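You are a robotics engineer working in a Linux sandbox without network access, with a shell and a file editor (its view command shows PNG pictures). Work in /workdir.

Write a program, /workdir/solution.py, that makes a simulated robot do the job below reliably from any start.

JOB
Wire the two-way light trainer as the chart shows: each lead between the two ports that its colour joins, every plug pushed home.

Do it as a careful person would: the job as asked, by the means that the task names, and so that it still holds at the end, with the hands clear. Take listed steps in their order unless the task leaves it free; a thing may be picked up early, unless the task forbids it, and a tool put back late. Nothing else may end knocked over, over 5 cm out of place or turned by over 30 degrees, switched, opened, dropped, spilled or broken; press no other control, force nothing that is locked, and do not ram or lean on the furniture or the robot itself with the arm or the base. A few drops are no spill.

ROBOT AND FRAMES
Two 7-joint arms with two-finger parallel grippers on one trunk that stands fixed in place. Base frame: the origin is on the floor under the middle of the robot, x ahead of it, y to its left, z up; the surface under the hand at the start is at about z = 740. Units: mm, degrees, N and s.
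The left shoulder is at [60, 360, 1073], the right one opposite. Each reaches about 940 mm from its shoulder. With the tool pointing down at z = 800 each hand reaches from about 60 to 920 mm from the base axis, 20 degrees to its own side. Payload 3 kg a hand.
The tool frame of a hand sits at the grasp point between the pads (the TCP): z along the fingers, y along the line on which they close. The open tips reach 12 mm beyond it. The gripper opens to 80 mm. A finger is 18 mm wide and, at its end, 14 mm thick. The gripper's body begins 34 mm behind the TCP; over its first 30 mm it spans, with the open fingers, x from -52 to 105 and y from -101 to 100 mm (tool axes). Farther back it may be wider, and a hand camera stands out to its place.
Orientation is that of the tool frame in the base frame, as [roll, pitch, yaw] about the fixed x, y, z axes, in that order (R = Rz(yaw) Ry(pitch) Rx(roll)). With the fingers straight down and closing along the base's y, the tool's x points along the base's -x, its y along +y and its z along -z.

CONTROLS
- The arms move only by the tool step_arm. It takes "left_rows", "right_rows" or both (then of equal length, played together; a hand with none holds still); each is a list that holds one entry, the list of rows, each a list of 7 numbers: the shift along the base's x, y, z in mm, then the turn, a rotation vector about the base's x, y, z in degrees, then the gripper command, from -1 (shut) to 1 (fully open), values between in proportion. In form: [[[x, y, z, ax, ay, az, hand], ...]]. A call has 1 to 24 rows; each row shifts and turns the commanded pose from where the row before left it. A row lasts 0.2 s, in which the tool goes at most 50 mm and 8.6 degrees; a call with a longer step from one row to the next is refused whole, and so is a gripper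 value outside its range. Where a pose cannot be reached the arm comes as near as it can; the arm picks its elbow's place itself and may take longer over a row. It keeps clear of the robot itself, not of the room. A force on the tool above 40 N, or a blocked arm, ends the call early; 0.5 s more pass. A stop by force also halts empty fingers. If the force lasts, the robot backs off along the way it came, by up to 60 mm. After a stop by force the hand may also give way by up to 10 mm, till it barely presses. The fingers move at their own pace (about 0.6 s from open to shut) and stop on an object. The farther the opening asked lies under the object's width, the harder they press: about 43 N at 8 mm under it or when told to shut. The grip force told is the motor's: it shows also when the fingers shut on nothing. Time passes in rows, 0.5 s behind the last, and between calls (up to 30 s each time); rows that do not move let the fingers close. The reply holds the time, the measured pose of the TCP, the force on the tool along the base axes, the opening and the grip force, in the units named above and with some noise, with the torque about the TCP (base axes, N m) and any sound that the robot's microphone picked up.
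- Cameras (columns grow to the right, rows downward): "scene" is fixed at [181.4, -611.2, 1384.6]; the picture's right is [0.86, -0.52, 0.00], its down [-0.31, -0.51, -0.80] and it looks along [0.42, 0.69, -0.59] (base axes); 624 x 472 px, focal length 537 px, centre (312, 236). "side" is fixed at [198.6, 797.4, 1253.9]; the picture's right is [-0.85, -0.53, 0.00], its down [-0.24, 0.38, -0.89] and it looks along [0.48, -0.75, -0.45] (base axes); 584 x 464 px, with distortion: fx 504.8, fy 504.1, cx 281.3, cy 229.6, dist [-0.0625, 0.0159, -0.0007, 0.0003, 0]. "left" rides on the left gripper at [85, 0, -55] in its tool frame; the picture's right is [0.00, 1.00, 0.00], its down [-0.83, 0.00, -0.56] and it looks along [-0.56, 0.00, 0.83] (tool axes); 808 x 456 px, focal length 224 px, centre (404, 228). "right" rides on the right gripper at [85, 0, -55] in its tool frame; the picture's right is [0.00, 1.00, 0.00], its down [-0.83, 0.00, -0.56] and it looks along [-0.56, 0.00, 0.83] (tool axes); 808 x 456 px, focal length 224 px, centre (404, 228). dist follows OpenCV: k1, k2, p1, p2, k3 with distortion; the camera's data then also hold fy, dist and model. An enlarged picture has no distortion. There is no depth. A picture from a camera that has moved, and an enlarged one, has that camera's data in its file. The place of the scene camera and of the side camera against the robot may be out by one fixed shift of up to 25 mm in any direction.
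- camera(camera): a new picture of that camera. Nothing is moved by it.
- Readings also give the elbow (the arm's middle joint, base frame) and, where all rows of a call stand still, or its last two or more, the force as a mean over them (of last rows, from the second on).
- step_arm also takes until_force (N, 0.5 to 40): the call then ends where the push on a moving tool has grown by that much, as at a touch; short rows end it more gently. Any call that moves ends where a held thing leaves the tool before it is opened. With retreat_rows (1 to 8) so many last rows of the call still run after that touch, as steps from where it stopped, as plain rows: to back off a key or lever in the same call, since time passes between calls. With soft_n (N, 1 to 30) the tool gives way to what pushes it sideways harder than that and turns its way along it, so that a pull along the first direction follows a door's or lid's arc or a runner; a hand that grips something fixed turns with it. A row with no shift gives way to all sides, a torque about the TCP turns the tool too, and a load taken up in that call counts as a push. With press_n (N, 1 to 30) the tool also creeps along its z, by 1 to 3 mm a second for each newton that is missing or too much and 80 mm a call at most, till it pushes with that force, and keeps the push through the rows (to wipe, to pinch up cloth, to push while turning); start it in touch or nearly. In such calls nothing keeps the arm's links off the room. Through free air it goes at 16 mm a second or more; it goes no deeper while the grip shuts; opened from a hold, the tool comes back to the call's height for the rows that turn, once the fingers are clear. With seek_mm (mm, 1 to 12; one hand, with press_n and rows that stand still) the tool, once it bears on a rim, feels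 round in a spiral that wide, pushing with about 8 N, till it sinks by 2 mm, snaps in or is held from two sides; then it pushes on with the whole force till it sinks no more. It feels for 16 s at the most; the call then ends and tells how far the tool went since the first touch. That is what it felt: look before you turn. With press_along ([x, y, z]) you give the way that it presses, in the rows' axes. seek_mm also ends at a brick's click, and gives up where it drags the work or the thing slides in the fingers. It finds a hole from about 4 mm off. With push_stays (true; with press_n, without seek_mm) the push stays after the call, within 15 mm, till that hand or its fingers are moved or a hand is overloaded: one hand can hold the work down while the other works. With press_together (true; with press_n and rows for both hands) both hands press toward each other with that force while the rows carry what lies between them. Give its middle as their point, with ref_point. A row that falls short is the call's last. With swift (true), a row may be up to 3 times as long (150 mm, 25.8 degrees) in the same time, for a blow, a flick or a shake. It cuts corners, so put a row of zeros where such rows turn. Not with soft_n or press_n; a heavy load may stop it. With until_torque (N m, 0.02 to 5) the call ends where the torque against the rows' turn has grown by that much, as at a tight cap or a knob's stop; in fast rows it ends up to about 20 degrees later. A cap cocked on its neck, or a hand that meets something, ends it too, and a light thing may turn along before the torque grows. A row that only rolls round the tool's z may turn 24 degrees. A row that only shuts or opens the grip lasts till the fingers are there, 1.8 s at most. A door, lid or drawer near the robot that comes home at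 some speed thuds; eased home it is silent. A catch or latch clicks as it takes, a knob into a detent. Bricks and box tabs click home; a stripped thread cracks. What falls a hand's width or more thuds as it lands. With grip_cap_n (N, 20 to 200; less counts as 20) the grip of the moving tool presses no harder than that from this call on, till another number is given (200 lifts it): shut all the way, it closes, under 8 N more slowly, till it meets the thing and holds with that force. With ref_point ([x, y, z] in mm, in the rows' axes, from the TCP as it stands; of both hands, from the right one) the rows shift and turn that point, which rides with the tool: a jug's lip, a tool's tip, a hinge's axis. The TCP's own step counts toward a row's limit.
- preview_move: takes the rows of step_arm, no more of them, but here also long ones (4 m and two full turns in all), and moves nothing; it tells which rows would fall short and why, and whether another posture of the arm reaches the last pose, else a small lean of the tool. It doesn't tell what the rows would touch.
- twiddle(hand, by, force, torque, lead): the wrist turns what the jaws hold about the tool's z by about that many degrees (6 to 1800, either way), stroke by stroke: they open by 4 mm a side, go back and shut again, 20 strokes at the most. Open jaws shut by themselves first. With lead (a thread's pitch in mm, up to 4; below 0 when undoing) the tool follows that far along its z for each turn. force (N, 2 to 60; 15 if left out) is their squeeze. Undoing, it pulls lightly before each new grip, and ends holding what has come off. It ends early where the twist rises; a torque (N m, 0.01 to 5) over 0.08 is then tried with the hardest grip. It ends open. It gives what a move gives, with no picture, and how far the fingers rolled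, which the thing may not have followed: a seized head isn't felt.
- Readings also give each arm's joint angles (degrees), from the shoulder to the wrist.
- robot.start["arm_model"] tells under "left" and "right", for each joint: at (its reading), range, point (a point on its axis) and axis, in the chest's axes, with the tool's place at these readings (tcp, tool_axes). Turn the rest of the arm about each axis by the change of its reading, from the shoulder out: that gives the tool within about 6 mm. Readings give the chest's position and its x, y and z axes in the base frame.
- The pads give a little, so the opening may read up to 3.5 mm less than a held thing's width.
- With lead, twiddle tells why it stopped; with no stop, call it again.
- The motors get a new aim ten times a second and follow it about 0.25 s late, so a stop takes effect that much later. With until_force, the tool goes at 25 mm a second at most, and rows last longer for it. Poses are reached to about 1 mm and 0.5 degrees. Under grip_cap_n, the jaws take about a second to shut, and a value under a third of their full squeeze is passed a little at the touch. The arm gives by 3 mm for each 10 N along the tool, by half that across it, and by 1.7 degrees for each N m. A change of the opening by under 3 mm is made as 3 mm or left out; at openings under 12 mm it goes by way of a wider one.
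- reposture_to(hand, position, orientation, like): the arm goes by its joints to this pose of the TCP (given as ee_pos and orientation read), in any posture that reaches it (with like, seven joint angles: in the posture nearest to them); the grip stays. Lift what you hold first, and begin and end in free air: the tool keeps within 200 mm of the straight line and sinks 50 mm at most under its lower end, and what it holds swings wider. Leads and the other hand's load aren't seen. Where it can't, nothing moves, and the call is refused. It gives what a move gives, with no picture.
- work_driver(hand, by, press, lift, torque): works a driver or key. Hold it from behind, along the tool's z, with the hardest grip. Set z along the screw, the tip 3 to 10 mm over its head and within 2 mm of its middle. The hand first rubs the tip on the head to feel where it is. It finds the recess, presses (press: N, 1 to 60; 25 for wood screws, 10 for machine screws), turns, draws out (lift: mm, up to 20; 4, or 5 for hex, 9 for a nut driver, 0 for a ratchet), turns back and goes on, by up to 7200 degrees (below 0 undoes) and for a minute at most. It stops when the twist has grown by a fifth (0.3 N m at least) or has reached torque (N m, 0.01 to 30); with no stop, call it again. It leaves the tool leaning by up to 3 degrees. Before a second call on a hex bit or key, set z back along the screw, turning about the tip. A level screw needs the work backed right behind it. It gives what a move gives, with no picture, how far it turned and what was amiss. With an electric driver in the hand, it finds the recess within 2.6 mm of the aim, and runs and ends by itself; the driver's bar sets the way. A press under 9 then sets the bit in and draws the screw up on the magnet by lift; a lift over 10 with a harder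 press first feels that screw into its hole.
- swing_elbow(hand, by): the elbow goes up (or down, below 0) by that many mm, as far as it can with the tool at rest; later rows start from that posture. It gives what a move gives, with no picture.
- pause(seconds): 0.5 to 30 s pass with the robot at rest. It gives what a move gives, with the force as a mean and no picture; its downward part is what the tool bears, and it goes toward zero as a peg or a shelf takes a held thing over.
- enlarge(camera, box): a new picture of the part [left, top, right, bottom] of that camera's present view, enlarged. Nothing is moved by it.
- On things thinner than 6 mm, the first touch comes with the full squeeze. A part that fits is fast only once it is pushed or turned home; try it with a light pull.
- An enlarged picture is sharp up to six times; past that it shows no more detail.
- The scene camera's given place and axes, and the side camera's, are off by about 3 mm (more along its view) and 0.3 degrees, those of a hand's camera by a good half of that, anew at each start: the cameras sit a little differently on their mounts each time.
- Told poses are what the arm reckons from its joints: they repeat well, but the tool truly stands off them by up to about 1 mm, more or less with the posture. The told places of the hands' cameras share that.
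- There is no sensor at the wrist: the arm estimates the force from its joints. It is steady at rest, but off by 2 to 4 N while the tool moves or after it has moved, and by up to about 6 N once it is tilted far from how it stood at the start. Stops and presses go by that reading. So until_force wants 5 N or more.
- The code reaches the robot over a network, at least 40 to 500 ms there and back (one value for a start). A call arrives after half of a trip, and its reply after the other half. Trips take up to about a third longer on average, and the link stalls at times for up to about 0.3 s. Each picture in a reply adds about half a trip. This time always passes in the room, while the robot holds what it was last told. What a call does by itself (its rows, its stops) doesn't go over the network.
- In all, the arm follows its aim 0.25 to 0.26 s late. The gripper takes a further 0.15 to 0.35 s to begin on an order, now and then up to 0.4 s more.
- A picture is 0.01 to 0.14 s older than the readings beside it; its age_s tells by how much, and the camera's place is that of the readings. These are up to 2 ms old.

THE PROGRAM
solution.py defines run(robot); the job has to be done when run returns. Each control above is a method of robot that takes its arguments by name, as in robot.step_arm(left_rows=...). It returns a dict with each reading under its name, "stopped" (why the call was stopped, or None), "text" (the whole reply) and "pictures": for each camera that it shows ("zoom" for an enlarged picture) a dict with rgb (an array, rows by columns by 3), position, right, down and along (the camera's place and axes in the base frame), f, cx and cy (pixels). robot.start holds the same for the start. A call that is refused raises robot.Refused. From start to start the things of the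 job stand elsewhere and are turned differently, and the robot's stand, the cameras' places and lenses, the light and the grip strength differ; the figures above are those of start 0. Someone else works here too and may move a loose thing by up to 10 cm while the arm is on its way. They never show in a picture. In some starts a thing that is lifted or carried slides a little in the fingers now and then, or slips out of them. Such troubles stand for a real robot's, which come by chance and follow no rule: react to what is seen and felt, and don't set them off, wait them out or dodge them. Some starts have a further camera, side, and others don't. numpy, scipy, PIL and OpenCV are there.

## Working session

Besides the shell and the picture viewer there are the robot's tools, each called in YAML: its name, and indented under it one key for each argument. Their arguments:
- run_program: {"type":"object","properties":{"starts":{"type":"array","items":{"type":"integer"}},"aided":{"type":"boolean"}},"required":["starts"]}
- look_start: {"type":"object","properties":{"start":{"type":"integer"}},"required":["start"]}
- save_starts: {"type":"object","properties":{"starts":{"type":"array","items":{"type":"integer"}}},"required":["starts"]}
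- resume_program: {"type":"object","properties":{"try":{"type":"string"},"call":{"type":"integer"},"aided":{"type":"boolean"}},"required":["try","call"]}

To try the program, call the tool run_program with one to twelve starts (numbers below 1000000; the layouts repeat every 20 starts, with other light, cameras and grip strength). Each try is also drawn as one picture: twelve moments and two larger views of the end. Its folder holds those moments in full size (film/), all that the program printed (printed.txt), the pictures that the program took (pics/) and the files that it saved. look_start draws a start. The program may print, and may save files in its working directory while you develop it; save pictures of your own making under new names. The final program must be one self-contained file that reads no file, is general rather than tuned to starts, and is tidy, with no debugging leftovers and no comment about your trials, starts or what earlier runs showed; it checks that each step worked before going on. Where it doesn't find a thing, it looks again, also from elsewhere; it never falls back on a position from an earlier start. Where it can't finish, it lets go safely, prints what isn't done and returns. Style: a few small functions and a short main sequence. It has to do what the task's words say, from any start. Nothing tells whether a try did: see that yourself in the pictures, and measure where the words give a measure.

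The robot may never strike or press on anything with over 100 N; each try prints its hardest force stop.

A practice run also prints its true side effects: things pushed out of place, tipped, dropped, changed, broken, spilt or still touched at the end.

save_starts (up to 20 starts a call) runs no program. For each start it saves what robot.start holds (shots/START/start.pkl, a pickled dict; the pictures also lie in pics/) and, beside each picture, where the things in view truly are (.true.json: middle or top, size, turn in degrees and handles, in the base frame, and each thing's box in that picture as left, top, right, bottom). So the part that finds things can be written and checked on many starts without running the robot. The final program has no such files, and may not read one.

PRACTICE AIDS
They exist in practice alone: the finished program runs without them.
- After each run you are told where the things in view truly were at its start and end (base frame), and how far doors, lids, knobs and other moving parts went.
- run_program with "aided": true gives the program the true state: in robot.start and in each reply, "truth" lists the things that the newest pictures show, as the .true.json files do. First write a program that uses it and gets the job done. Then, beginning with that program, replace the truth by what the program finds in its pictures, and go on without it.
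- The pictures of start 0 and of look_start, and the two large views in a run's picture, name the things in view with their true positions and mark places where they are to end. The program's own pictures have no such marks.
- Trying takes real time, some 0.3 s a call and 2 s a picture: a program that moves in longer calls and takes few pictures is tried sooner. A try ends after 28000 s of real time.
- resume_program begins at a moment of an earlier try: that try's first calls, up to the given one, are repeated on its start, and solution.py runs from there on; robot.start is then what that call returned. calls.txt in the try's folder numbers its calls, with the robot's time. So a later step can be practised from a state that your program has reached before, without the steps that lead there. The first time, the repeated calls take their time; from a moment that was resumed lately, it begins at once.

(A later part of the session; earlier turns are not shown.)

View /workdir/tmp/a.jpg

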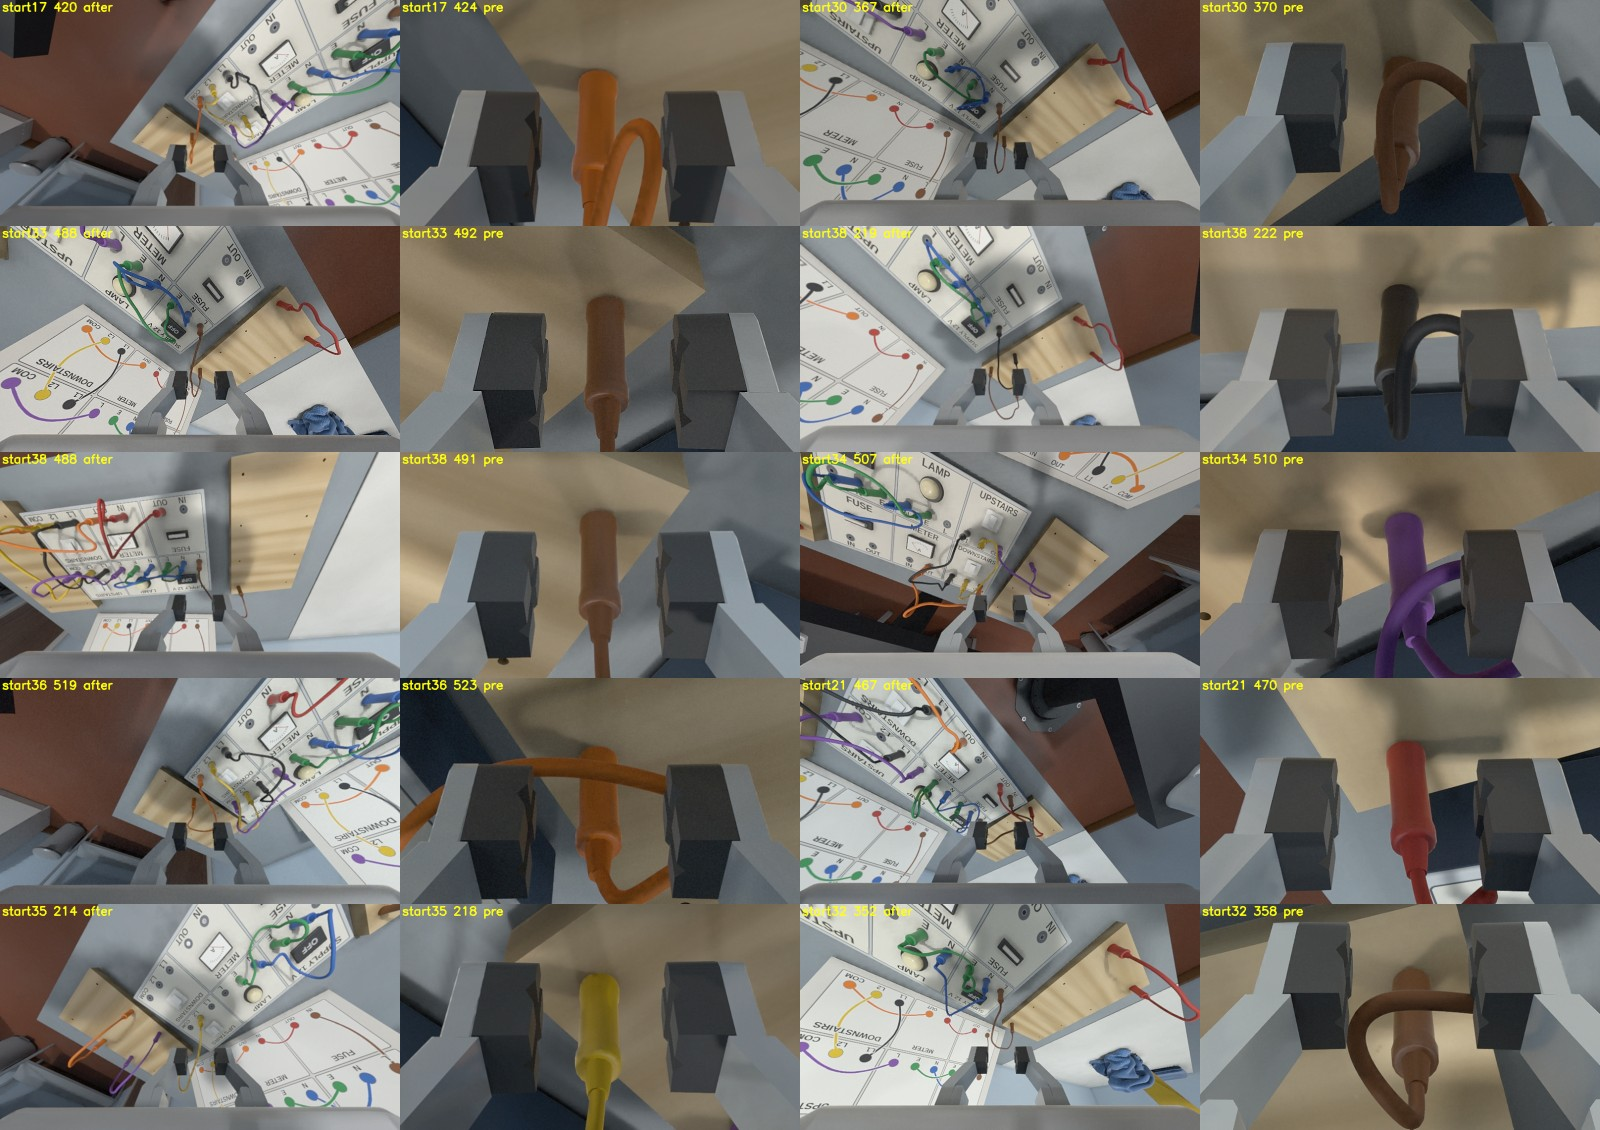

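```bash
cd /workdir && wc -l src/*.py && cat src/a_base.py src/d_plan.py
```

```text
  283 src/a_base.py
  184 src/b_find.py
  170 src/c_plug.py
  239 src/d_plan.py
  110 src/e_survey.py
  371 src/f_act.py
 1357 total
"""Wires the two-way light trainer as its chart shows.

A lead is walked from its rack to its ports one plug at a time, so that its other plug always
stands in a hole.  Everything is measured with the hand cameras.
"""
import functools
import heapq
import itertools
from collections import namedtuple

import cv2
import numpy as np
from scipy import ndimage
from scipy.optimize import least_squares, linear_sum_assignment
from scipy.spatial import cKDTree
from scipy.spatial.transform import Rotation as Rot

UP = np.array([0.0, 0.0, 1.0])
TABLE_Z = 740.0

# The trainer: its ports in its own frame (x away from the robot, y to the left).
PORT_NAMES = ['SUPPLY L', 'SUPPLY N', 'SUPPLY E', 'LAMP N', 'LAMP E', 'LAMP L', 'UPSTAIRS L1',
              'UPSTAIRS L2', 'UPSTAIRS COM', 'FUSE IN', 'FUSE OUT', 'METER IN', 'METER OUT',
              'DOWNSTAIRS L1', 'DOWNSTAIRS L2', 'DOWNSTAIRS COM']
PORTS = np.array([(55, y) for y in (148, 112, 76, 36, 0, -36, -76, -112, -148)]
                 + [(-55, y) for y in (132, 92, 20, -20, -76, -112, -148)], float)
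PORT_RADIUS = 7.5
PANEL_HEIGHT = 40.0
FACE = ((-82, 138), (-170, 170))

# A rack: its top and its holes in its own frame.
RACK_SIZE = np.array([305.0, 170.0])
RACK_HOLES = np.array([(x, y) for x in (-127.5, -42.5, 42.5, 127.5) for y in (-65, 65)])
RACK_HEIGHT = 22.0

# The chart: an A3 sheet that leans back and shows the ports as dots.
CHART_SCALE = 1.135
CHART_HALF_WIDTH = 210.0

# The hand, in its own frame.
FREE_SIGHT = np.array([-0.35, 0.0, 0.94])
WRIST_ANGLES = np.arange(-195.0, 106.0, 12.0)
MAX_STRETCH = 712.0
TRAVEL_Z = 985.0


class Trouble(Exception):
    """A step did not work."""


class Snagged(Exception):
    """A lead hangs on a hand, which therefore has to stay where it is."""


def unit(v):
    return v / np.linalg.norm(v, axis=-1, keepdims=True)


def turn2(angle):
    return np.array([[np.cos(angle), -np.sin(angle)], [np.sin(angle), np.cos(angle)]])


def wrap(degrees):
    return (degrees + 180) % 360 - 180


def bearing(v):
    return np.degrees(np.arctan2(v[..., 1], v[..., 0]))


def at_height(xy, z):
    xy = np.asarray(xy, float)[..., :2]
    return np.concatenate([xy, np.full(xy.shape[:-1] + (1,), float(z))], axis=-1)


def heading(yaw):
    yaw = np.radians(yaw)
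    return np.stack([np.cos(yaw), np.sin(yaw), 0 * yaw], axis=-1)


def tool_axes(yaw, lean):
    """A hand's axes as rows: fingers down, the camera looking towards `yaw`, its side raised by `lean`."""
    yaw, lean = np.broadcast_arrays(yaw, np.radians(lean))
    back, cos, sin = -heading(yaw), np.cos(lean)[..., None], np.sin(lean)[..., None]
    return np.stack([cos * back + sin * UP, heading(yaw + 90), sin * back - cos * UP], axis=-2)


def attitude(yaw, lean=0.0):
    return Rot.from_matrix(tool_axes(yaw, lean).T)


def lattice(*ranges):
    """All combinations of values from (half width, step) ranges round zero."""
    axes = [np.arange(-round(half / step), round(half / step) + 1) * step for half, step in ranges]
    return np.stack(np.meshgrid(*axes, indexing='ij'), axis=-1).reshape(-1, len(axes))


def placed(points, pose):
    """Points of a level thing in the base frame, for its pose: x, y, z of its top and its turn."""
    return at_height(points @ turn2(pose[3]).T + pose[:2], pose[2])


def tint(rgb, white):
    """A colour as three numbers that change little with the light."""
    red, green, blue = np.moveaxis(np.log(150 * rgb / white + 4), -1, 0)
    return np.stack([red - green, green - blue, 0.6 * np.maximum.reduce([red, green, blue])], axis=-1)


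class View:
    """A picture with its camera's place in the base frame."""

    def __init__(self, picture, mount=np.zeros(6), pixels=True):
        self.picture = picture
        self.rgb = np.asarray(picture['rgb'], np.float32) if pixels else None
        told = np.array([picture['right'], picture['down'], picture['along']], float)
        self.axes = Rot.from_rotvec(mount[3:], degrees=True).as_matrix() @ told
        self.origin = np.asarray(picture['position'], float) + mount[:3] @ told
        self.f = picture['f']
        self.centre = np.array([picture['cx'], picture['cy']], float)

    def project(self, points):
        v = (np.asarray(points, float) - self.origin) @ self.axes.T
        return self.centre + self.f * v[..., :2] / np.maximum(v[..., 2:], 1e-3)

    def rays(self, pixels):
        v = (np.asarray(pixels, float) - self.centre) / self.f
        return unit(v @ self.axes[:2] + self.axes[2])

    def on_level(self, pixels, z):
        rays = self.rays(pixels)
        return self.origin + rays * (z - self.origin[2]) / rays[..., 2:]

    def read(self, pixels, image=None):
        """Interpolated picture values; NaN outside the picture."""
        image = self.rgb if image is None else image
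        flat = np.clip(np.reshape(pixels, (-1, 2)) - 0.5, -9, 9999).astype(np.float32)
        count = len(flat)
        grid = np.pad(flat, ((0, -count % 256), (0, 0))).reshape(-1, 256, 2)
        values = cv2.remap(image, grid, None, cv2.INTER_LINEAR, borderValue=(np.nan,) * 4)
        return values.reshape(grid.shape[0] * 256, -1)[:count].reshape(
            np.shape(pixels)[:-1] + image.shape[2:])

    def sample(self, points, image=None):
        return self.read(self.project(points), image)

    def from_above(self, low, high, z, step=1.0):
        """The level z as a map: index [i, j] lies at low + step * (i, j)."""
        grid = np.mgrid[low[0]:high[0]:step, low[1]:high[1]:step].transpose(1, 2, 0)
        return self.sample(at_height(grid, z))


class Hand:
    """One arm with its gripper and camera."""

    def __init__(self, robot, name):
        self.robot, self.name = robot, name
        self.side = 1 if name == 'left' else -1
        self.shoulder = np.add(robot.start['arm_model'][name]['point'][0], robot.start['chest position'])
        self.mount = np.zeros(6)
        self.white = np.ones(3)
        self.opening = 80.0
        self.heard = ''
        self.take(robot.start)
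        picture, inward = robot.start['pictures'][name], self.rot.inv().apply
        self.camera = {key: inward(picture[key]) for key in ('right', 'down', 'along')}  # in the hand's own frame
        self.camera['position'] = inward(picture['position'] - self.pos)
        self.eye = self.own(View(picture))

    def take(self, reply):
        self.reply = reply
        self.heard += reply.get('heard') or ''
        self.pos = np.array(reply[self.name + '_ee_pos'], float)
        self.rot = Rot.from_euler('xyz', reply[self.name + '_orientation'], degrees=True)
        self.force = np.array(reply[self.name + '_contact_force'], float)
        self.width = reply[self.name + '_grip_width']
        self.joints = reply[self.name + '_joint angles']

    def own(self, view):
        """One of its camera's views, in the hand's own frame."""
        return View({**view.picture, **self.camera}, self.mount)

    def yaw_for(self, pos, wrist):
        """The yaw at `pos` for that angle of the last joint."""
        return bearing(pos - self.shoulder) + self.side * wrist

    @property
    def yaw(self):
        """The present yaw, counted so that the wrist can turn straight on to any other."""
        middle = self.yaw_for(self.pos, np.mean(WRIST_ANGLES))
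        return middle + wrap(bearing(self.rot.apply([0, 1, 0])) - 90 - middle)

    @property
    def lean(self):
        return np.degrees(np.arcsin(self.rot.apply([1, 0, 0])[2]))

    def stretch(self, pos, pointing):
        """How far the wrist is from the shoulder with the fingers there, pointing that way."""
        arm = pos - 210 * pointing - self.shoulder
        along = (arm * pointing).sum(axis=-1)
        return np.hypot(along, np.linalg.norm(arm - along[..., None] * pointing, axis=-1) - 88)

    def within_reach(self, pos, rot):
        """That pose, drawn in towards the shoulder if the arm would not reach it."""
        excess = max(self.stretch(pos, rot.apply(UP)) - MAX_STRETCH, 0)
        return pos - 1.1 * excess * unit(at_height(pos - self.shoulder, 0)), rot

    def play(self, steps, **options):
        """Plays rows of shift and turn; False if the arm was stopped on the way."""
        rows = [[float(v) for v in step] + [self.opening / 40 - 1] for step in steps]
        for first in range(0, len(rows), 24):
            self.take(self.robot.step_arm(**{self.name + '_rows': [rows[first:first + 24]]}, **options))
            if self.reply['stopped']:
                return False
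        return True

    def follow(self, poses, stride=40.0, **options):
        steps, pos, rot = [], self.pos, self.rot
        for next_pos, next_rot in poses:
            step = np.r_[next_pos - pos, (next_rot * rot.inv()).as_rotvec(degrees=True)]
            count = int(max(np.linalg.norm(step[:3]) / stride, np.linalg.norm(step[3:]) / 8.4)) + 1
            steps += [step / count] * count
            pos, rot = np.asarray(next_pos, float), next_rot
        return self.play(steps, **options)

    def go(self, pos, rot=None, **options):
        return self.follow([(pos, self.rot if rot is None else rot)], **options)

    def travel(self, pos, yaw, lean=0.0):
        """Goes to a pose over the leads: up, across and down.  False if it did not get there."""
        first = np.r_[self.pos[:2], max(self.pos[2], TRAVEL_Z), self.yaw, self.lean]
        last = np.r_[pos[:2], max(pos[2], TRAVEL_Z), yaw, lean]
        count = int(max(np.linalg.norm((last - first)[:3]) / 45, np.linalg.norm((last - first)[3:]) / 8.2)) + 1
        poses = [(q[:3], attitude(*q[3:])) for q in np.linspace(first, last, count + 1)] + [(pos, attitude(yaw, lean))]
        self.follow([self.within_reach(*pose) for pose in poses], stride=46)
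        return self.is_at(*poses[-1])

    def straighten(self):
        """Undoes the twist that the upper arm gathers as the hand turns to and fro."""
        if abs(self.joints[2]) < 25:
            return
        self.go(*self.within_reach(at_height(self.pos, 1070), self.rot))
        outward = bearing(self.pos - self.shoulder)
        like = [-self.side * outward, 20, 0, 110, 0, 50, self.side * (self.yaw - outward)]
        try:
            self.take(self.robot.reposture_to(hand=self.name, position=self.pos.tolist(), like=[float(v) for v in like],
                                              orientation=self.rot.as_euler('xyz', degrees=True).tolist()))
        except self.robot.Refused as refusal:
            dlog('note', 'refused', refusal)
        dlog('straight', np.array(self.joints), self.reply['stopped'])

    def is_at(self, pos, rot):
        return np.linalg.norm(self.pos - pos) < 12 and (self.rot * rot.inv()).magnitude() < 0.05

    def glide(self, points, force):
        """Goes through the points slowly; False if it met that force on the way."""
        return self.follow([self.within_reach(point, self.rot) for point in points], stride=10, until_force=force)

    def press(self, poses, force):
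        """Goes through the poses in small steps while it presses down with that force."""
        return self.follow([(self.pos, self.rot)] * 3 + poses, stride=1.6, press_n=force, press_along=[0, 0, -1])

    def grip(self, opening):
        self.opening = opening
        self.play([np.zeros(6)])

    def box_round(self, target, height):
        """The part of the camera's picture that shows `height` mm at `target`."""
        spot = self.rot.inv().apply(target - self.pos)
        size = np.array(self.eye.rgb.shape[1::-1])
        part = size * min(1.0, self.eye.f * height / np.linalg.norm(spot - self.eye.origin) / size[1])
        corner = np.clip(self.eye.project(spot) - part / 2, 0, size - part)
        return [int(v) for v in (*corner, *(corner + part))]

    def look(self, box=None):
        reply = self.robot.camera(camera=self.name) if box is None else self.robot.enlarge(camera=self.name, box=box)
        self.heard += reply.get('heard') or ''
        place = self.pos + self.rot.apply(self.camera['position'])  # so that sight and motion share one frame
        return View({**reply['pictures'][self.name if box is None else 'zoom'], 'position': place}, self.mount)

    def look_from(self, target, yaw, lean, distance, height):
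        """Brings `target` into the part of the picture that the fingers leave free, and looks."""
        self.travel(target - attitude(yaw, lean).apply(self.eye.origin + distance * FREE_SIGHT), yaw, lean)
        return self.look(self.box_round(target, height))


# ---------------------------------------------------------------- planning a lead's walk

LEANS = np.array([4.0, 11.0, 18.0, 24.0, -4.0, -11.0])
LEAN_COSTS = np.array([0.0, 0.3, 1.0, 3.0, 0.3, 0.9])
NOSE = np.array([115.0, 0.0, -62.0])  # the camera's outer end, over which an arch can hook
HULL = np.array([(-52, y, -34) for y in (-50, 50)] + [(x, y, -34) for x in (-35, 35) for y in (-101, 101)]
                + [(108, y, z) for y in (-28, 28) for z in (-34, -75)], float)
RUN_UP = 40.0     # a standing plug is approached from this far behind, and left that way
MAX_SPAN = 196.0  # the farthest that a lead's plugs may stand apart
NO_WAY = 200.0    # the cost of a lead that cannot be brought to its ports
BLANK = tint(np.ones(3), np.ones(3))
SUPPLY = {port for port, name in enumerate(PORT_NAMES) if name.startswith('SUPPLY')}

Move = namedtuple('Move', 'hand source target anchor pick_yaw place_yaw lean swing twist')


class Lead:
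    """The two ports that a lead is to join, and the holes that its plugs are in."""

    def __init__(self, ports, holes, colour):
        self.ports, self.holes, self.colour = frozenset(ports), frozenset(holes), colour
        self.name = ' - '.join(PORT_NAMES[port] for port in ports)
        self.twist = 0.0


class Bench:
    """What is known of the work.  Its holes are the trainer's ports, then those of the racks."""

    def __init__(self, hands, trainer, face, racks, chart, leads):
        self.hands, self.trainer, self.face = hands, trainer, face
        self.racks, self.chart, self.leads = racks, chart, leads
        self.failures = []  # hand, hole and yaw of each stance that did not work

    @property
    def holes(self):
        return np.concatenate([placed(PORTS, self.trainer)] + [placed(RACK_HOLES, rack) for rack in self.racks])

    def track(self, view, reach=15):
        """Takes the trainer's pose from the view; False if it is not seen within `reach` mm of where it was."""
        pose = follow_trainer(view, self.face, self.trainer, reach)
        if pose is not None:
            self.trainer = pose
        return pose is not None

    def lead_at(self, hand, view, foot):
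        """The lead whose colour the view shows where a plug would stand; None for any other colour."""
        colour = tint(plug_colour(view, foot), hand.white)
        apart = [np.linalg.norm(colour - lead.colour) for lead in self.leads]
        return self.leads[np.argmin(apart)] if min(apart) < min(0.8, np.linalg.norm(colour - BLANK)) else None


def strain(value, easy, limit):
    """A cost that is 0 up to `easy`, 1 at `limit`, and steep beyond it."""
    part = np.maximum((value - easy) / (limit - easy), 0)
    return part ** 2 + 100 * np.maximum(part - 1, 0)


def ramp(value, none, full):
    return np.clip((value - none) / (full - none), 0, 1)


def arch(ends):
    """Points along a lead that stands between two holes."""
    part = np.linspace(0.08, 0.92, 9)[:, None]
    rise = 0.88 * np.sqrt(max(112 ** 2 - ((ends[1] - ends[0]) ** 2).sum() / 4, 0))
    return ends[0] + part * (ends[1] - ends[0]) + (47 + 2 * rise * np.sqrt(part * (1 - part))) * UP


def route(start, goal, anchor, swing, count):
    """Places of a plug's foot on its way round the other plug, as high as the lead allows."""
    first, last = (np.linalg.norm((end - anchor)[:2]) for end in (start, goal))
    middle = np.interp(abs(swing), [40, 110], [min(first, last), 62])
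    time = np.linspace(0, 1, count)
    turned = np.interp(time, [0.1, 0.9], [0, 1])
    radius = np.interp(time, [0, 0.35, 0.65, 1], [first, middle, middle, last])
    points = anchor + radius[:, None] * heading(bearing(start - anchor) + swing * turned)
    slack = np.sqrt(np.maximum(170 ** 2 - radius ** 2, 0))
    least = np.interp(time, [0, 0.2, 1], [start[2], goal[2], goal[2]]) + PIN + 14
    points[:, 2] = np.maximum(anchor[2] + np.minimum(slack, 95), least)
    return points, turned


class Planner:
    """Weighs the ways to move one lead among the others, which stand where they are or as `layout` has them."""

    def __init__(self, bench, lead, layout=None):
        self.bench, self.hands, self.holes = bench, bench.hands, bench.holes
        layout = dict(zip(bench.leads, layout or [other.holes for other in bench.leads]))
        self.start = layout.pop(lead)
        others = [sorted(holes) for holes in layout.values()]
        self.free = set(range(len(PORTS))).difference(*others)
        self.plugs = self.holes[sum(others, [])]
        self.arches = np.array([arch(self.holes[pair]) for pair in others if len(pair) == 2])
        self.chart_axes = Rot.from_euler('ZYX', bench.chart[3:], degrees=True).as_matrix()
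        self.stances = {}

    def gaps_to_arches(self, points):
        """How far each point of each arch lies from the points: sideways, and above them."""
        offset = self.arches - points[..., None, None, :]
        return np.hypot(offset[..., 0], offset[..., 1]), offset[..., 2]

    def pose_cost(self, hand, points, yaws, leans):
        """What the arm's reach, the chart's nearness and arches at the camera cost."""
        axes = tool_axes(yaws, leans)
        hull = (points[..., None, :] + HULL @ axes - self.bench.chart[:3]) @ self.chart_axes
        chart_gap = np.maximum(-hull[..., 0], np.abs(hull[..., 1]) - CHART_HALF_WIDTH).min(axis=-1)
        gap, above = self.gaps_to_arches(points + NOSE @ axes)
        hooking = (ramp(gap, 65, 25) * ramp(above, -10, 20)).max(axis=-1).sum(axis=-1)
        return strain(hand.stretch(points, axes[..., 2, :]), 672, MAX_STRETCH) + strain(chart_gap, 25, 5) + 4 * hooking

    def stance(self, hand, hole):
        """The hand's possible yaws at a hole, and their costs for each lean."""
        if (hand, hole) not in self.stances:
            foot = self.holes[hole]
            yaws = hand.yaw_for(foot, WRIST_ANGLES)
            back, grasp = -heading(yaws), foot + GRIP_HEIGHT * UP
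            cost = np.max([self.pose_cost(hand, grasp + part * RUN_UP * (back + 0.75 * UP), yaws, LEANS[:, None])
                           for part in (0, 0.5, 1)], axis=0)
            behind, aside = back @ (self.plugs - foot).T, np.abs(heading(yaws + 90) @ (self.plugs - foot).T)
            finger_gap = np.hypot(np.maximum(np.abs(behind) - 10, 0), np.maximum(aside - 26, 0)) - 6
            under = (behind > -58) & (behind < 114) & (aside < np.where(behind > 41, 34, 107))
            head_room = 18 + foot[2] - self.plugs[:, 2] + behind * np.tan(np.radians(LEANS))[:, None, None]
            cost += (1.5 * strain(finger_gap, 12, 2) + strain(np.where(under, head_room, 99), 10, -2)).sum(axis=-1)
            sight_gap = self.gaps_to_arches(grasp + np.array([25, 45, 65])[:, None, None] * back)[0].min(axis=(0, -1))
            cost += 3 * ramp(self.gaps_to_arches(foot)[0].min(axis=-1), 30, 15).sum()
            cost += 1.5 * ramp(sight_gap, 35, 5).sum(axis=-1) + 0.3 * strain(np.abs(WRIST_ANGLES + 45), 125, 151)
            for failed_hand, failed_hole, yaw in self.bench.failures:
                cost += 4 * ramp(np.abs(yaws - yaw), 50, 0) * ((failed_hand, failed_hole) == (hand, hole))
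            self.stances[hand, hole] = yaws, cost
        return self.stances[hand, hole]

    def stance_towards(self, hand, hole, anchor):
        """The same where the lead runs to `anchor`, and the lead's direction as each yaw counts it."""
        yaws, cost = self.stance(hand, hole)
        askew = wrap(bearing(self.holes[anchor] - self.holes[hole]) - yaws)
        return yaws, cost + 2.5 * strain(np.abs(askew), 15, 98), yaws + askew

    def route_cost(self, points):
        """What it costs to carry a plug along these points past the other leads."""
        tips = points - PIN * UP
        gap, above = self.gaps_to_arches(tips)
        crossing = ramp(gap.min(axis=-1), 35, 5) * (0.7 + 3 * ramp(above[..., 0], 10, 30))
        offset = self.plugs - tips[:, None]
        grazing = ramp(offset[..., 2], -62, -50) * strain(np.hypot(offset[..., 0], offset[..., 1]), 28, 14)
        return crossing.max(axis=0).sum() + grazing.max()

    def move(self, hand, source, target, anchor, twist):
        """The cheapest way for this hand to take a plug from one hole to another: cost, move."""
        pick_yaws, pick_cost, pick_arch = self.stance_towards(hand, source, anchor)
        place_yaws, place_cost, place_arch = self.stance_towards(hand, target, anchor)
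        swings, turns = np.round(place_arch - pick_arch[:, None], 3), place_yaws - pick_yaws[:, None]
        twists = (twist + 2 * swings - turns) * (anchor < len(PORTS))  # a plug spins freely in a rack
        ends = (pick_cost[:, :, None] + place_cost[:, None, :] + LEAN_COSTS[:, None, None]
                + 3 * strain(np.abs(twists), 60, 360) + np.abs(swings) / 400)
        best = (np.inf, None)
        for swing in np.unique(swings[ends.min(axis=0) < 40]):
            costs = np.where(swings == swing, ends, np.inf)
            lean, pick, place = np.unravel_index(np.argsort(costs, axis=None)[:10], costs.shape)
            points, turned = route(*self.holes[[source, target, anchor]], swing, 25)
            yaws = pick_yaws[pick, None] + turns[pick, place, None] * turned[2:-2:2]
            way = self.pose_cost(hand, points[2:-2:2] + GRIP_HEIGHT * UP, yaws, LEANS[lean, None]).max(axis=1)
            costs = costs[lean, pick, place] + way + self.route_cost(points)
            k = costs.argmin()
            if costs[k] < best[0]:
                best = costs[k], Move(hand, source, target, anchor, pick_yaws[pick[k]], place_yaws[place[k]],
                                      LEANS[lean[k]], swing, twists[pick[k], place[k]])
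        return best

    def walk(self, goal, twist):
        """The cheapest way to bring the lead to those ports, through free ports if need be: cost, moves."""
        done, ticket = set(), itertools.count()
        queue = [(0.0, next(ticket), 0.0, self.start, twist, [])]
        while queue and goal <= self.free:
            _, _, spent, state, twist, moves = heapq.heappop(queue)
            if state == goal:
                return spent, moves
            if state in done:
                continue
            done.add(state)
            for (source, anchor), target in itertools.product(itertools.permutations(state), self.free - state):
                span = np.linalg.norm((self.holes[target] - self.holes[anchor])[:2])
                after = frozenset((anchor, target))
                if not 60 < span < MAX_SPAN or after <= SUPPLY or after in done:
                    continue
                cost, move = min((self.move(hand, source, target, anchor, twist) for hand in self.hands),
                                 key=lambda option: option[0])
                if cost < 40:
                    cost += spent + 4 + 5 * strain(span, 155, MAX_SPAN)
                    heapq.heappush(queue, (cost + 4 * len(goal - after), next(ticket), cost, after,
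                                           move.twist, moves + [move]))
        return NO_WAY, []


def bridged(lead, other):
    """The ports of a lead that lie under the other one's arch."""
    line = arch(at_height(PORTS[sorted(other.ports)], 0))[:, :2]
    return [port for port in lead.ports if np.linalg.norm(line - PORTS[port], axis=1).min() < 15]


def reorderings(order):
    for task, place in itertools.product(order, range(len(order))):
        rest = [other for other in order if other is not task]
        yield rest[:place] + [task] + rest[place:]


def interleavings(order):
    """Where two leads bridge each other's ports: orders in which one waits, half done, till the other is in."""
    yield order
    for (first, second), spare in itertools.product(itertools.permutations(order, 2), range(len(PORTS))):
        ports = bridged(first[0], second[0]) if bridged(second[0], first[0]) else []
        for port in ports:
            if 60 < np.linalg.norm(PORTS[spare] - PORTS[port]) < 175 and not {port, spare} <= SUPPLY:
                rest = [task for task in order if task not in (first, second)]
                place = min(order.index(first), order.index(second))
                yield rest[:place] + [(first[0], frozenset((port, spare))), second, first] + rest[place:]


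def best_order(bench):
    """The tasks, each a lead and two ports for it, in the order in which the leads are least in each other's way."""
    @functools.lru_cache(None)
    def walk(lead, goal, layout, twist):
        return Planner(bench, lead, layout).walk(goal, twist)

    def total(order):
        layout, twists, spent = {lead: lead.holes for lead in bench.leads}, {}, 0
        for lead, goal in order:
            cost, moves = walk(lead, goal, tuple(layout.values()), twists.get(lead, 0.0))
            layout[lead], twists[lead], spent = goal, moves[-1].twist if moves else 0.0, spent + cost
        return spent

    order = sorted(((lead, lead.ports) for lead in bench.leads), key=lambda task: -total([task]))
    while True:
        better = min(reorderings(order), key=total)
        if total(better) > total(order) - 0.3:
            dlog('order', total(order), total(min(interleavings(order), key=total)))
            return min(interleavings(order), key=total)
        order = better
```

```bash
cd /workdir && cat src/f_act.py
```

```text
# ---------------------------------------------------------------- moving a plug

MAX_GAP = 0.9  # a plug whose foot stands higher over its port is not home
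DITHER = 1.6 * np.array([(0, 0, 0), (0, 0, 0), (1, 0, 0), (-1, 0, 0), (0, 1, 0), (0, -1, 0)])


class HeldPlug:
    """A plug between a hand's fingers.  Its foot, its point and its swing are kept in the hand's frame."""

    def __init__(self, hand, foot, lean):
        self.hand, self.lean = hand, lean
        self.foot, self.swing = hand.rot.inv().apply(foot - hand.pos), -hand.lean
        self.point = self.foot - PIN * swung(self.swing)[0]
        self.box = hand.box_round(hand.pos + hand.rot.apply([0, 0, 35]), 84)

    @property
    def tip(self):
        return self.hand.pos + self.hand.rot.apply(self.point)

    def check(self):
        if not 8 < self.hand.width < 15:
            raise Trouble('the plug is not between the fingers')

    def bring(self, place, **options):
        """Brings the tip to `place`, with the plug as nearly upright as the hand has room and reach for."""
        hand = self.hand
        self.check()
        for lean in np.linspace(np.clip(-self.swing, min(self.lean, -8) - 4, 33), self.lean, 6):
            rot = attitude(hand.yaw, lean)
            if hand.stretch(place - rot.apply(self.point), rot.apply(UP)) < MAX_STRETCH + 4:
                break
        hand.go(place - rot.apply(self.point), rot, **options)

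    def picture(self, place, tag):
        self.bring(place, stride=15)
        dtag(tag)
        return self.hand.look(self.box)

    def measure(self, views):
        """Takes its pose from the views; False if they do not show it clearly."""
        fit = HeldPlugFit([self.hand.own(view) for view in views], self.foot, self.swing)
        clear = fit.quality > 0.52 or (fit.quality > 0.4 and np.linalg.norm(fit.tip - self.point) < 2.5)
        dlog('fit', clear, fit.swing + self.lean, fit.tip - self.point, fit.quality, fit.pin_quality, fit.tip)
        if clear:
            self.foot, self.point, self.swing = fit.foot, fit.tip, fit.swing
        return clear

    def rests_on(self, z):
        """Corrects its distance from the camera, knowing that the tip rests on the level z."""
        sight = self.point - self.hand.eye.origin
        shift = sight * (z - self.tip[2]) / self.hand.rot.apply(sight)[2]
        self.foot, self.point = self.foot + shift, self.point + shift


def grasp(bench, lead, hand, hole, yaw, lean):
    """Grips the lead's plug that stands in that hole."""
    call_up(bench, hand)
    back = -heading(yaw)
    ready = bench.holes[hole] + GRIP_HEIGHT * UP + RUN_UP * (back + 0.8 * UP)
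    hand.opening = 26.0
    dtag('pre')
    hand.travel(at_height(ready, TRAVEL_Z), yaw, lean)
    hand.straighten()
    if not hand.travel(ready, yaw, lean):
        raise Trouble('the hand did not get to the plug')
    foot = bench.holes[hole]
    if hole < len(PORTS):
        found = bench.track(hand.look())
        foot = bench.holes[hole]
    else:
        view = hand.look(hand.box_round(foot + 15 * UP, 70))
        seen, axis, quality = find_standing_plug(view, foot)
        dlog('stand', seen - foot, np.degrees(axis[:2]), quality, bench.lead_at(hand, view, seen) is lead)
        found, foot = quality > 0.35 and bench.lead_at(hand, view, seen) is lead, (seen + foot) / 2
    if not found and not any(failed == hole for _, failed, _ in bench.failures):
        raise Trouble('the plug was not seen where it was')
    place = foot + GRIP_HEIGHT * UP
    dtag('grasp')
    hand.glide([place + 30 * UP + 8 * back, place + 18 * UP, place], 20)
    if np.linalg.norm(hand.pos - place) > 4:
        raise Trouble('the fingers did not get down to the plug')
    hand.grip(0)
    dlog('grip', hand.width, hand.force)
    plug = HeldPlug(hand, foot, lean)
    plug.check()
    return plug


def carrying_poses(bench, move):
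    """The hand's poses on its way round the lead's other plug."""
    count = int(max(abs(move.place_yaw - move.pick_yaw) / 6.4, abs(move.swing) / 10, 12)) + 2
    points, turned = route(*bench.holes[[move.source, move.target, move.anchor]], move.swing, count)
    yaws = move.pick_yaw + turned * (move.place_yaw - move.pick_yaw)
    return [move.hand.within_reach(point + GRIP_HEIGHT * UP, attitude(yaw, move.lean))
            for point, yaw in zip(points, yaws)]


def carry(plug, poses):
    """Carries the plug through the poses, but not on where its lead pulls tight; gives how many it passed."""
    hand, passed = plug.hand, 0
    dtag('carry')
    for _ in range(2):
        if hand.follow(poses[passed:], stride=12, until_force=9):
            dlog('carried', hand.width, hand.force, np.array(hand.joints))
            return len(poses)
        plug.check()
        passed = np.argmin([np.linalg.norm(pos - hand.pos) + 100 * (rot * hand.rot.inv()).magnitude()
                            for pos, rot in poses])
        dlog('note', 'tight', passed, len(poses), hand.pos - poses[0][0], hand.force)
    return passed


def find_port(bench, hand, hole, view):
    """Where the view shows the port; if it does not, where the print on the trainer's face puts it."""
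    if hole >= len(PORTS):
        return bench.holes[hole]
    pixel = measure_port(view, bench.holes[hole])
    if pixel is None:
        dtag('wide')
        whole = hand.look()
        if bench.track(whole) or bench.track(whole, 120):
            pixel = measure_port(view, bench.holes[hole])
    port = bench.holes[hole]
    dlog('port', pixel is not None, 0 if pixel is None else view.on_level(pixel, port[2]) - port)
    return port if pixel is None else view.on_level(pixel, port[2])


def aim(bench, plug, hole, anchor):
    """Measures the held plug and its port in pictures from several heights; gives the port's place."""
    port = bench.holes[hole]
    up = UP + 0.45 * unit(at_height(bench.holes[anchor] - port, 0))  # keeps the lead slack
    high, low = plug.picture(port + 19 * UP + 15 * up, 'high'), plug.picture(port + 19 * UP, 'first')
    clear = plug.measure([high, low])
    port = find_port(bench, plug.hand, hole, low)
    if not clear:
        plug.measure([plug.picture(port + 19 * UP + rise * up, 'higher') for rise in (30, 44)])
        plug.bring(port + 19 * UP)
    plug.measure([low, plug.picture(port + 5 * UP + 1.5 * plug.hand.rot.apply([1, 0, 0]), 'second')])
    return port


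def enter(plug, port, depth):
    """Lowers the tip into the port; gives how deep it got."""
    dtag('enter')
    for _ in range(3):
        plug.bring(port + 3 * UP)
        if np.linalg.norm((plug.tip - port)[:2]) < 0.5:
            break
    if np.linalg.norm((plug.tip - port)[:2]) > 3:
        raise Trouble('the hand did not get to the port')
    plug.bring(port - depth * UP, stride=2.5, until_force=12)
    dlog('enter', port[2] - plug.tip[2], (plug.tip - port)[:2], plug.hand.force)
    return port[2] - plug.tip[2]


def set_upright(plug, port):
    """Swings a plug that has turned between the pads back again, with its tip pressed into the port's mouth."""
    hand = plug.hand
    enter(plug, port, 2.0)
    tip, lean, tilt = plug.tip, hand.lean, plug.swing + hand.lean
    arm = np.linalg.norm(plug.point - PIVOT)
    poses = []
    for part in np.linspace(0.2, 1, 5):
        rot, rest = attitude(hand.yaw, lean + part * (plug.lean - lean)), np.radians((1 - part) * tilt)
        poses.append((tip + arm * (np.cos(rest) * UP + np.sin(rest) * heading(hand.yaw)) - rot.apply(PIVOT), rot))
    dtag('upright')
    hand.press(poses, 7)
    dlog('note', 'upright', tilt, lean, hand.force)
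    hand.go(hand.pos + 22 * UP, stride=6)
    axis = swung(-plug.lean)[0]
    plug.point, plug.swing = PIVOT - arm * axis, -plug.lean
    plug.foot = plug.point + PIN * axis


def push_home(plug, port):
    """Pushes an entered plug down till it sits on its port; where it binds, the hand sways while it presses."""
    hand = plug.hand
    hand.heard = ''
    start, sway = hand.pos, heading(hand.yaw)
    inward = unit(at_height(hand.shoulder - start, 0))  # the arm gives outward as it pushes
    way = PIN + 10 + plug.tip[2] - port[2]
    dtag('push')
    hand.follow([(start + 0.5 * way * -UP + 1.5 * inward, hand.rot), (start - way * UP + 1.8 * inward, hand.rot)],
                stride=2.5, until_force=26)
    for step, shift in enumerate((2, -4, 5.5, -7, 8, -9, None)):
        dtag('seat')
        depth, gap = port[2] - plug.tip[2], seat_gap(hand.look(plug.box), port)
        dlog('push', depth, 'none' if gap is None else gap, bool(hand.reply['stopped']), hand.force, 'snap' in hand.heard)
        if ('snap' in hand.heard and depth > PIN - 1.5) if gap is None else gap < MAX_GAP:
            return True
        if shift is None or depth < 7 or (gap is None and depth > PIN + 2):
            return False
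        dtag('wiggle')
        hand.press([(hand.pos + shift * part * np.copysign(1, sway @ inward) * sway, hand.rot)
                    for part in (0.25, 0.5, 0.75, 1, 1)], 21 + step)


def insert(bench, plug, hole, anchor):
    """Puts the held plug into a hole; False if several tries fail."""
    hand = plug.hand
    for attempt, dither in enumerate(DITHER):
        port = aim(bench, plug, hole, anchor)
        for _ in range(3):
            if abs(plug.swing + hand.lean) > 4 or (attempt and abs(plug.swing + plug.lean) > 10):
                set_upright(plug, port)
                port = aim(bench, plug, hole, anchor)
        depth = enter(plug, port + hand.rot.apply(dither), 7.0)
        if depth > 3 and (push_home(plug, port) if hole < len(PORTS) else hand.glide([hand.pos - 9 * UP], 12)):
            return True
        dtag('miss'); hand.look(plug.box)
        if depth < -1.2:
            plug.rests_on(port[2])
        hand.go(hand.pos + (port[2] + 14 - plug.tip[2]) * UP, stride=6)
    return False


def best_stance(bench, lead, hand, hole, anchor, near=None):
    """The cost, yaw and lean of the hand's best stance at a hole; with `near`, not far from its present one."""
    yaws, cost, _ = Planner(bench, lead).stance_towards(hand, hole, anchor)
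    cost = cost + LEAN_COSTS[:, None]
    if near is not None:
        cost = cost + strain(np.abs(yaws - hand.yaw), 30, 60) + 99 * (LEANS != near)[:, None]
    lean, yaw = np.unravel_index(cost.argmin(), cost.shape)
    return cost.min(), yaws[yaw], LEANS[lean]


def withdraw(bench, hand):
    """Lets go and rises clear of the leads, feeling for any that has caught on a finger or the camera."""
    dtag('release')
    hand.grip(24.0)
    low = at_height(hand.pos, max(hand.pos[2], bench.trainer[2] + 62))
    back, left = -heading(hand.yaw), heading(hand.yaw + 90)
    ways = (RUN_UP * back, 0 * back, -45 * back, 80 * back, 50 * left, -50 * left)
    hand.glide([low], 14)
    for force, shift in itertools.product((7, 11, 16), ways):
        hand.glide([low + shift, low + shift + 6 * UP], force + 2)
        if hand.glide([at_height(hand.pos, TRAVEL_Z - 45)], force):
            return
        dlog('note', 'caught', hand.pos - low, hand.force); dtag('caught'); hand.look()
        hand.go(at_height(hand.pos, low[2]), stride=10)
    raise Snagged('a lead hangs on the %s hand' % hand.name)


def deliver(bench, lead, plug, move):
    """Takes the held plug to its port, or else back to where it came from; gives the hole that it is in."""
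    hand, poses = plug.hand, carrying_poses(bench, move)
    passed = carry(plug, poses)
    if passed == len(poses):
        if insert(bench, plug, move.target, move.anchor):
            return move.target
        bench.failures.append((hand, move.target, hand.yaw))
        yaw = best_stance(bench, lead, hand, move.target, move.anchor, near=move.lean)[1]
        dlog('note', 'reyaw', hand.yaw, yaw)
        hand.follow([(hand.pos + 25 * UP, hand.rot), (hand.pos + 25 * UP, attitude(yaw, move.lean))])
        if insert(bench, plug, move.target, move.anchor):
            return move.target
    dlog('note', 'back', passed)
    hand.follow(poses[1:passed][::-1], stride=12)
    if not insert(bench, plug, move.source, move.anchor):
        plug.bring(bench.holes[move.source] - 5 * UP, stride=2.5, until_force=6)
        raise Trouble('the plug did not go in')
    return move.source


def move_plug(bench, lead, move):
    """Takes one of a lead's plugs from its hole to a port."""
    dlog('MOVE', lead.name, move.hand.name, np.array(move[1:4]), np.array(move[4:]).round())
    hand = move.hand
    try:
        plug = grasp(bench, lead, hand, move.source, move.pick_yaw, move.lean)
        dtag('pull')
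        if not hand.go(hand.pos + (PIN + 14) * UP, stride=5) and hand.pos[2] < bench.holes[move.source][2] + 40:
            raise Trouble('the plug did not come out')
        lead.holes = frozenset([move.anchor])
        lead.holes |= {deliver(bench, lead, plug, move)}
        if move.source in lead.holes:
            raise Trouble('the plug had to go back')
        lead.twist = move.twist
    finally:
        withdraw(bench, hand)
        dtag('after'); hand.look()


def wire(bench, lead, goal):
    """Walks a lead to those ports.  Where a plug cannot be moved, it looks again and plans anew."""
    for _ in range(5):
        if len(lead.holes) < 2:
            return
        try:
            for move in Planner(bench, lead).walk(goal, lead.twist)[1]:
                move_plug(bench, lead, move)
            return
        except Trouble as trouble:
            print('%s: %s' % (lead.name, trouble))
            dlog('note', 'trouble', trouble)
            bench.failures.append((move.hand, move.source, move.pick_yaw))
            look_again(bench)


# ---------------------------------------------------------------- the last check

def inspect(bench, owners):
    """Looks at the ports from several sides: those that never show their lead's plug home, and those seen empty."""
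    doubtful, empty = set(owners), set()
    for hand in bench.hands:
        for yaw, lean in ((0, -24), (-35, -24), (35, -24), (-65, -24), (18, -12), (65, -24), (-18, -12)):
            half = [port for port in doubtful - empty if (PORTS[port, 1] >= 0) == (hand.side > 0)]
            if not half:
                break
            call_up(bench, hand)
            dtag('audit')
            view = hand.look_from(bench.holes[half].mean(axis=0), hand.side * yaw, lean, 300, 170)
            bench.track(view)
            for port in half:
                foot = bench.holes[port]
                gap, seen = seat_gap(view, foot), bench.lead_at(hand, view, foot)
                if seen is owners[port] and gap is not None and gap < MAX_GAP:
                    doubtful.remove(port)
                elif seen is None and measure_port(view, foot, 31) is not None:
                    empty.add(port)
            dlog('looked', hand.name, yaw, sorted(doubtful & set(half)), sorted(empty))
    dlog('audit', sorted(doubtful), sorted(empty))
    return doubtful - empty, empty


def press_again(bench, lead, port):
    """Pushes a plug home that stands in its port; False if that fails."""
    anchor, = lead.holes - {port}
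    (_, yaw, lean), hand = min(((best_stance(bench, lead, hand, port, anchor), hand) for hand in bench.hands),
                               key=lambda option: option[0])
    dlog('MOVE', lead.name, hand.name, np.array([port, port, anchor]), np.array([yaw, yaw, lean]).round())
    try:
        return push_home(grasp(bench, lead, hand, port, yaw, lean), bench.holes[port])
    except Trouble as trouble:
        print('%s: %s' % (lead.name, trouble))
        dlog('note', 'trouble', trouble)
        return False
    finally:
        bench.failures.append((hand, port, yaw))
        withdraw(bench, hand)


def loose_ports(bench):
    """Checks every plug of the wired leads and pushes home those that are not; gives the ports where that fails."""
    for rounds_left in (3, 2, 1, 0):
        owners = {port: lead for lead in bench.leads if lead.holes == lead.ports for port in lead.ports}
        loose, empty = inspect(bench, owners)
        for port in empty:
            owners[port].holes -= {port}
        if not (loose | empty) or not rounds_left:
            return loose
        for port in loose:
            if len(owners[port].holes) == 2:
                press_again(bench, owners[port], port)


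def run(robot):
    hands = [Hand(robot, 'left'), Hand(robot, 'right')]
    try:
        bench = survey(robot, hands)
        for lead, goal in best_order(bench):
            wire(bench, lead, goal)
        undone = ['the plug in %s is not seen home' % PORT_NAMES[port] for port in loose_ports(bench)]
        undone += [lead.name + ' is not wired' for lead in bench.leads if lead.holes != lead.ports]
        for hand in hands:
            park(hand)
    except (Trouble, Snagged) as trouble:
        undone = [str(trouble)]
    print('Not done: ' + '; '.join(undone) if undone else 'Done: every lead is in its ports.')
```

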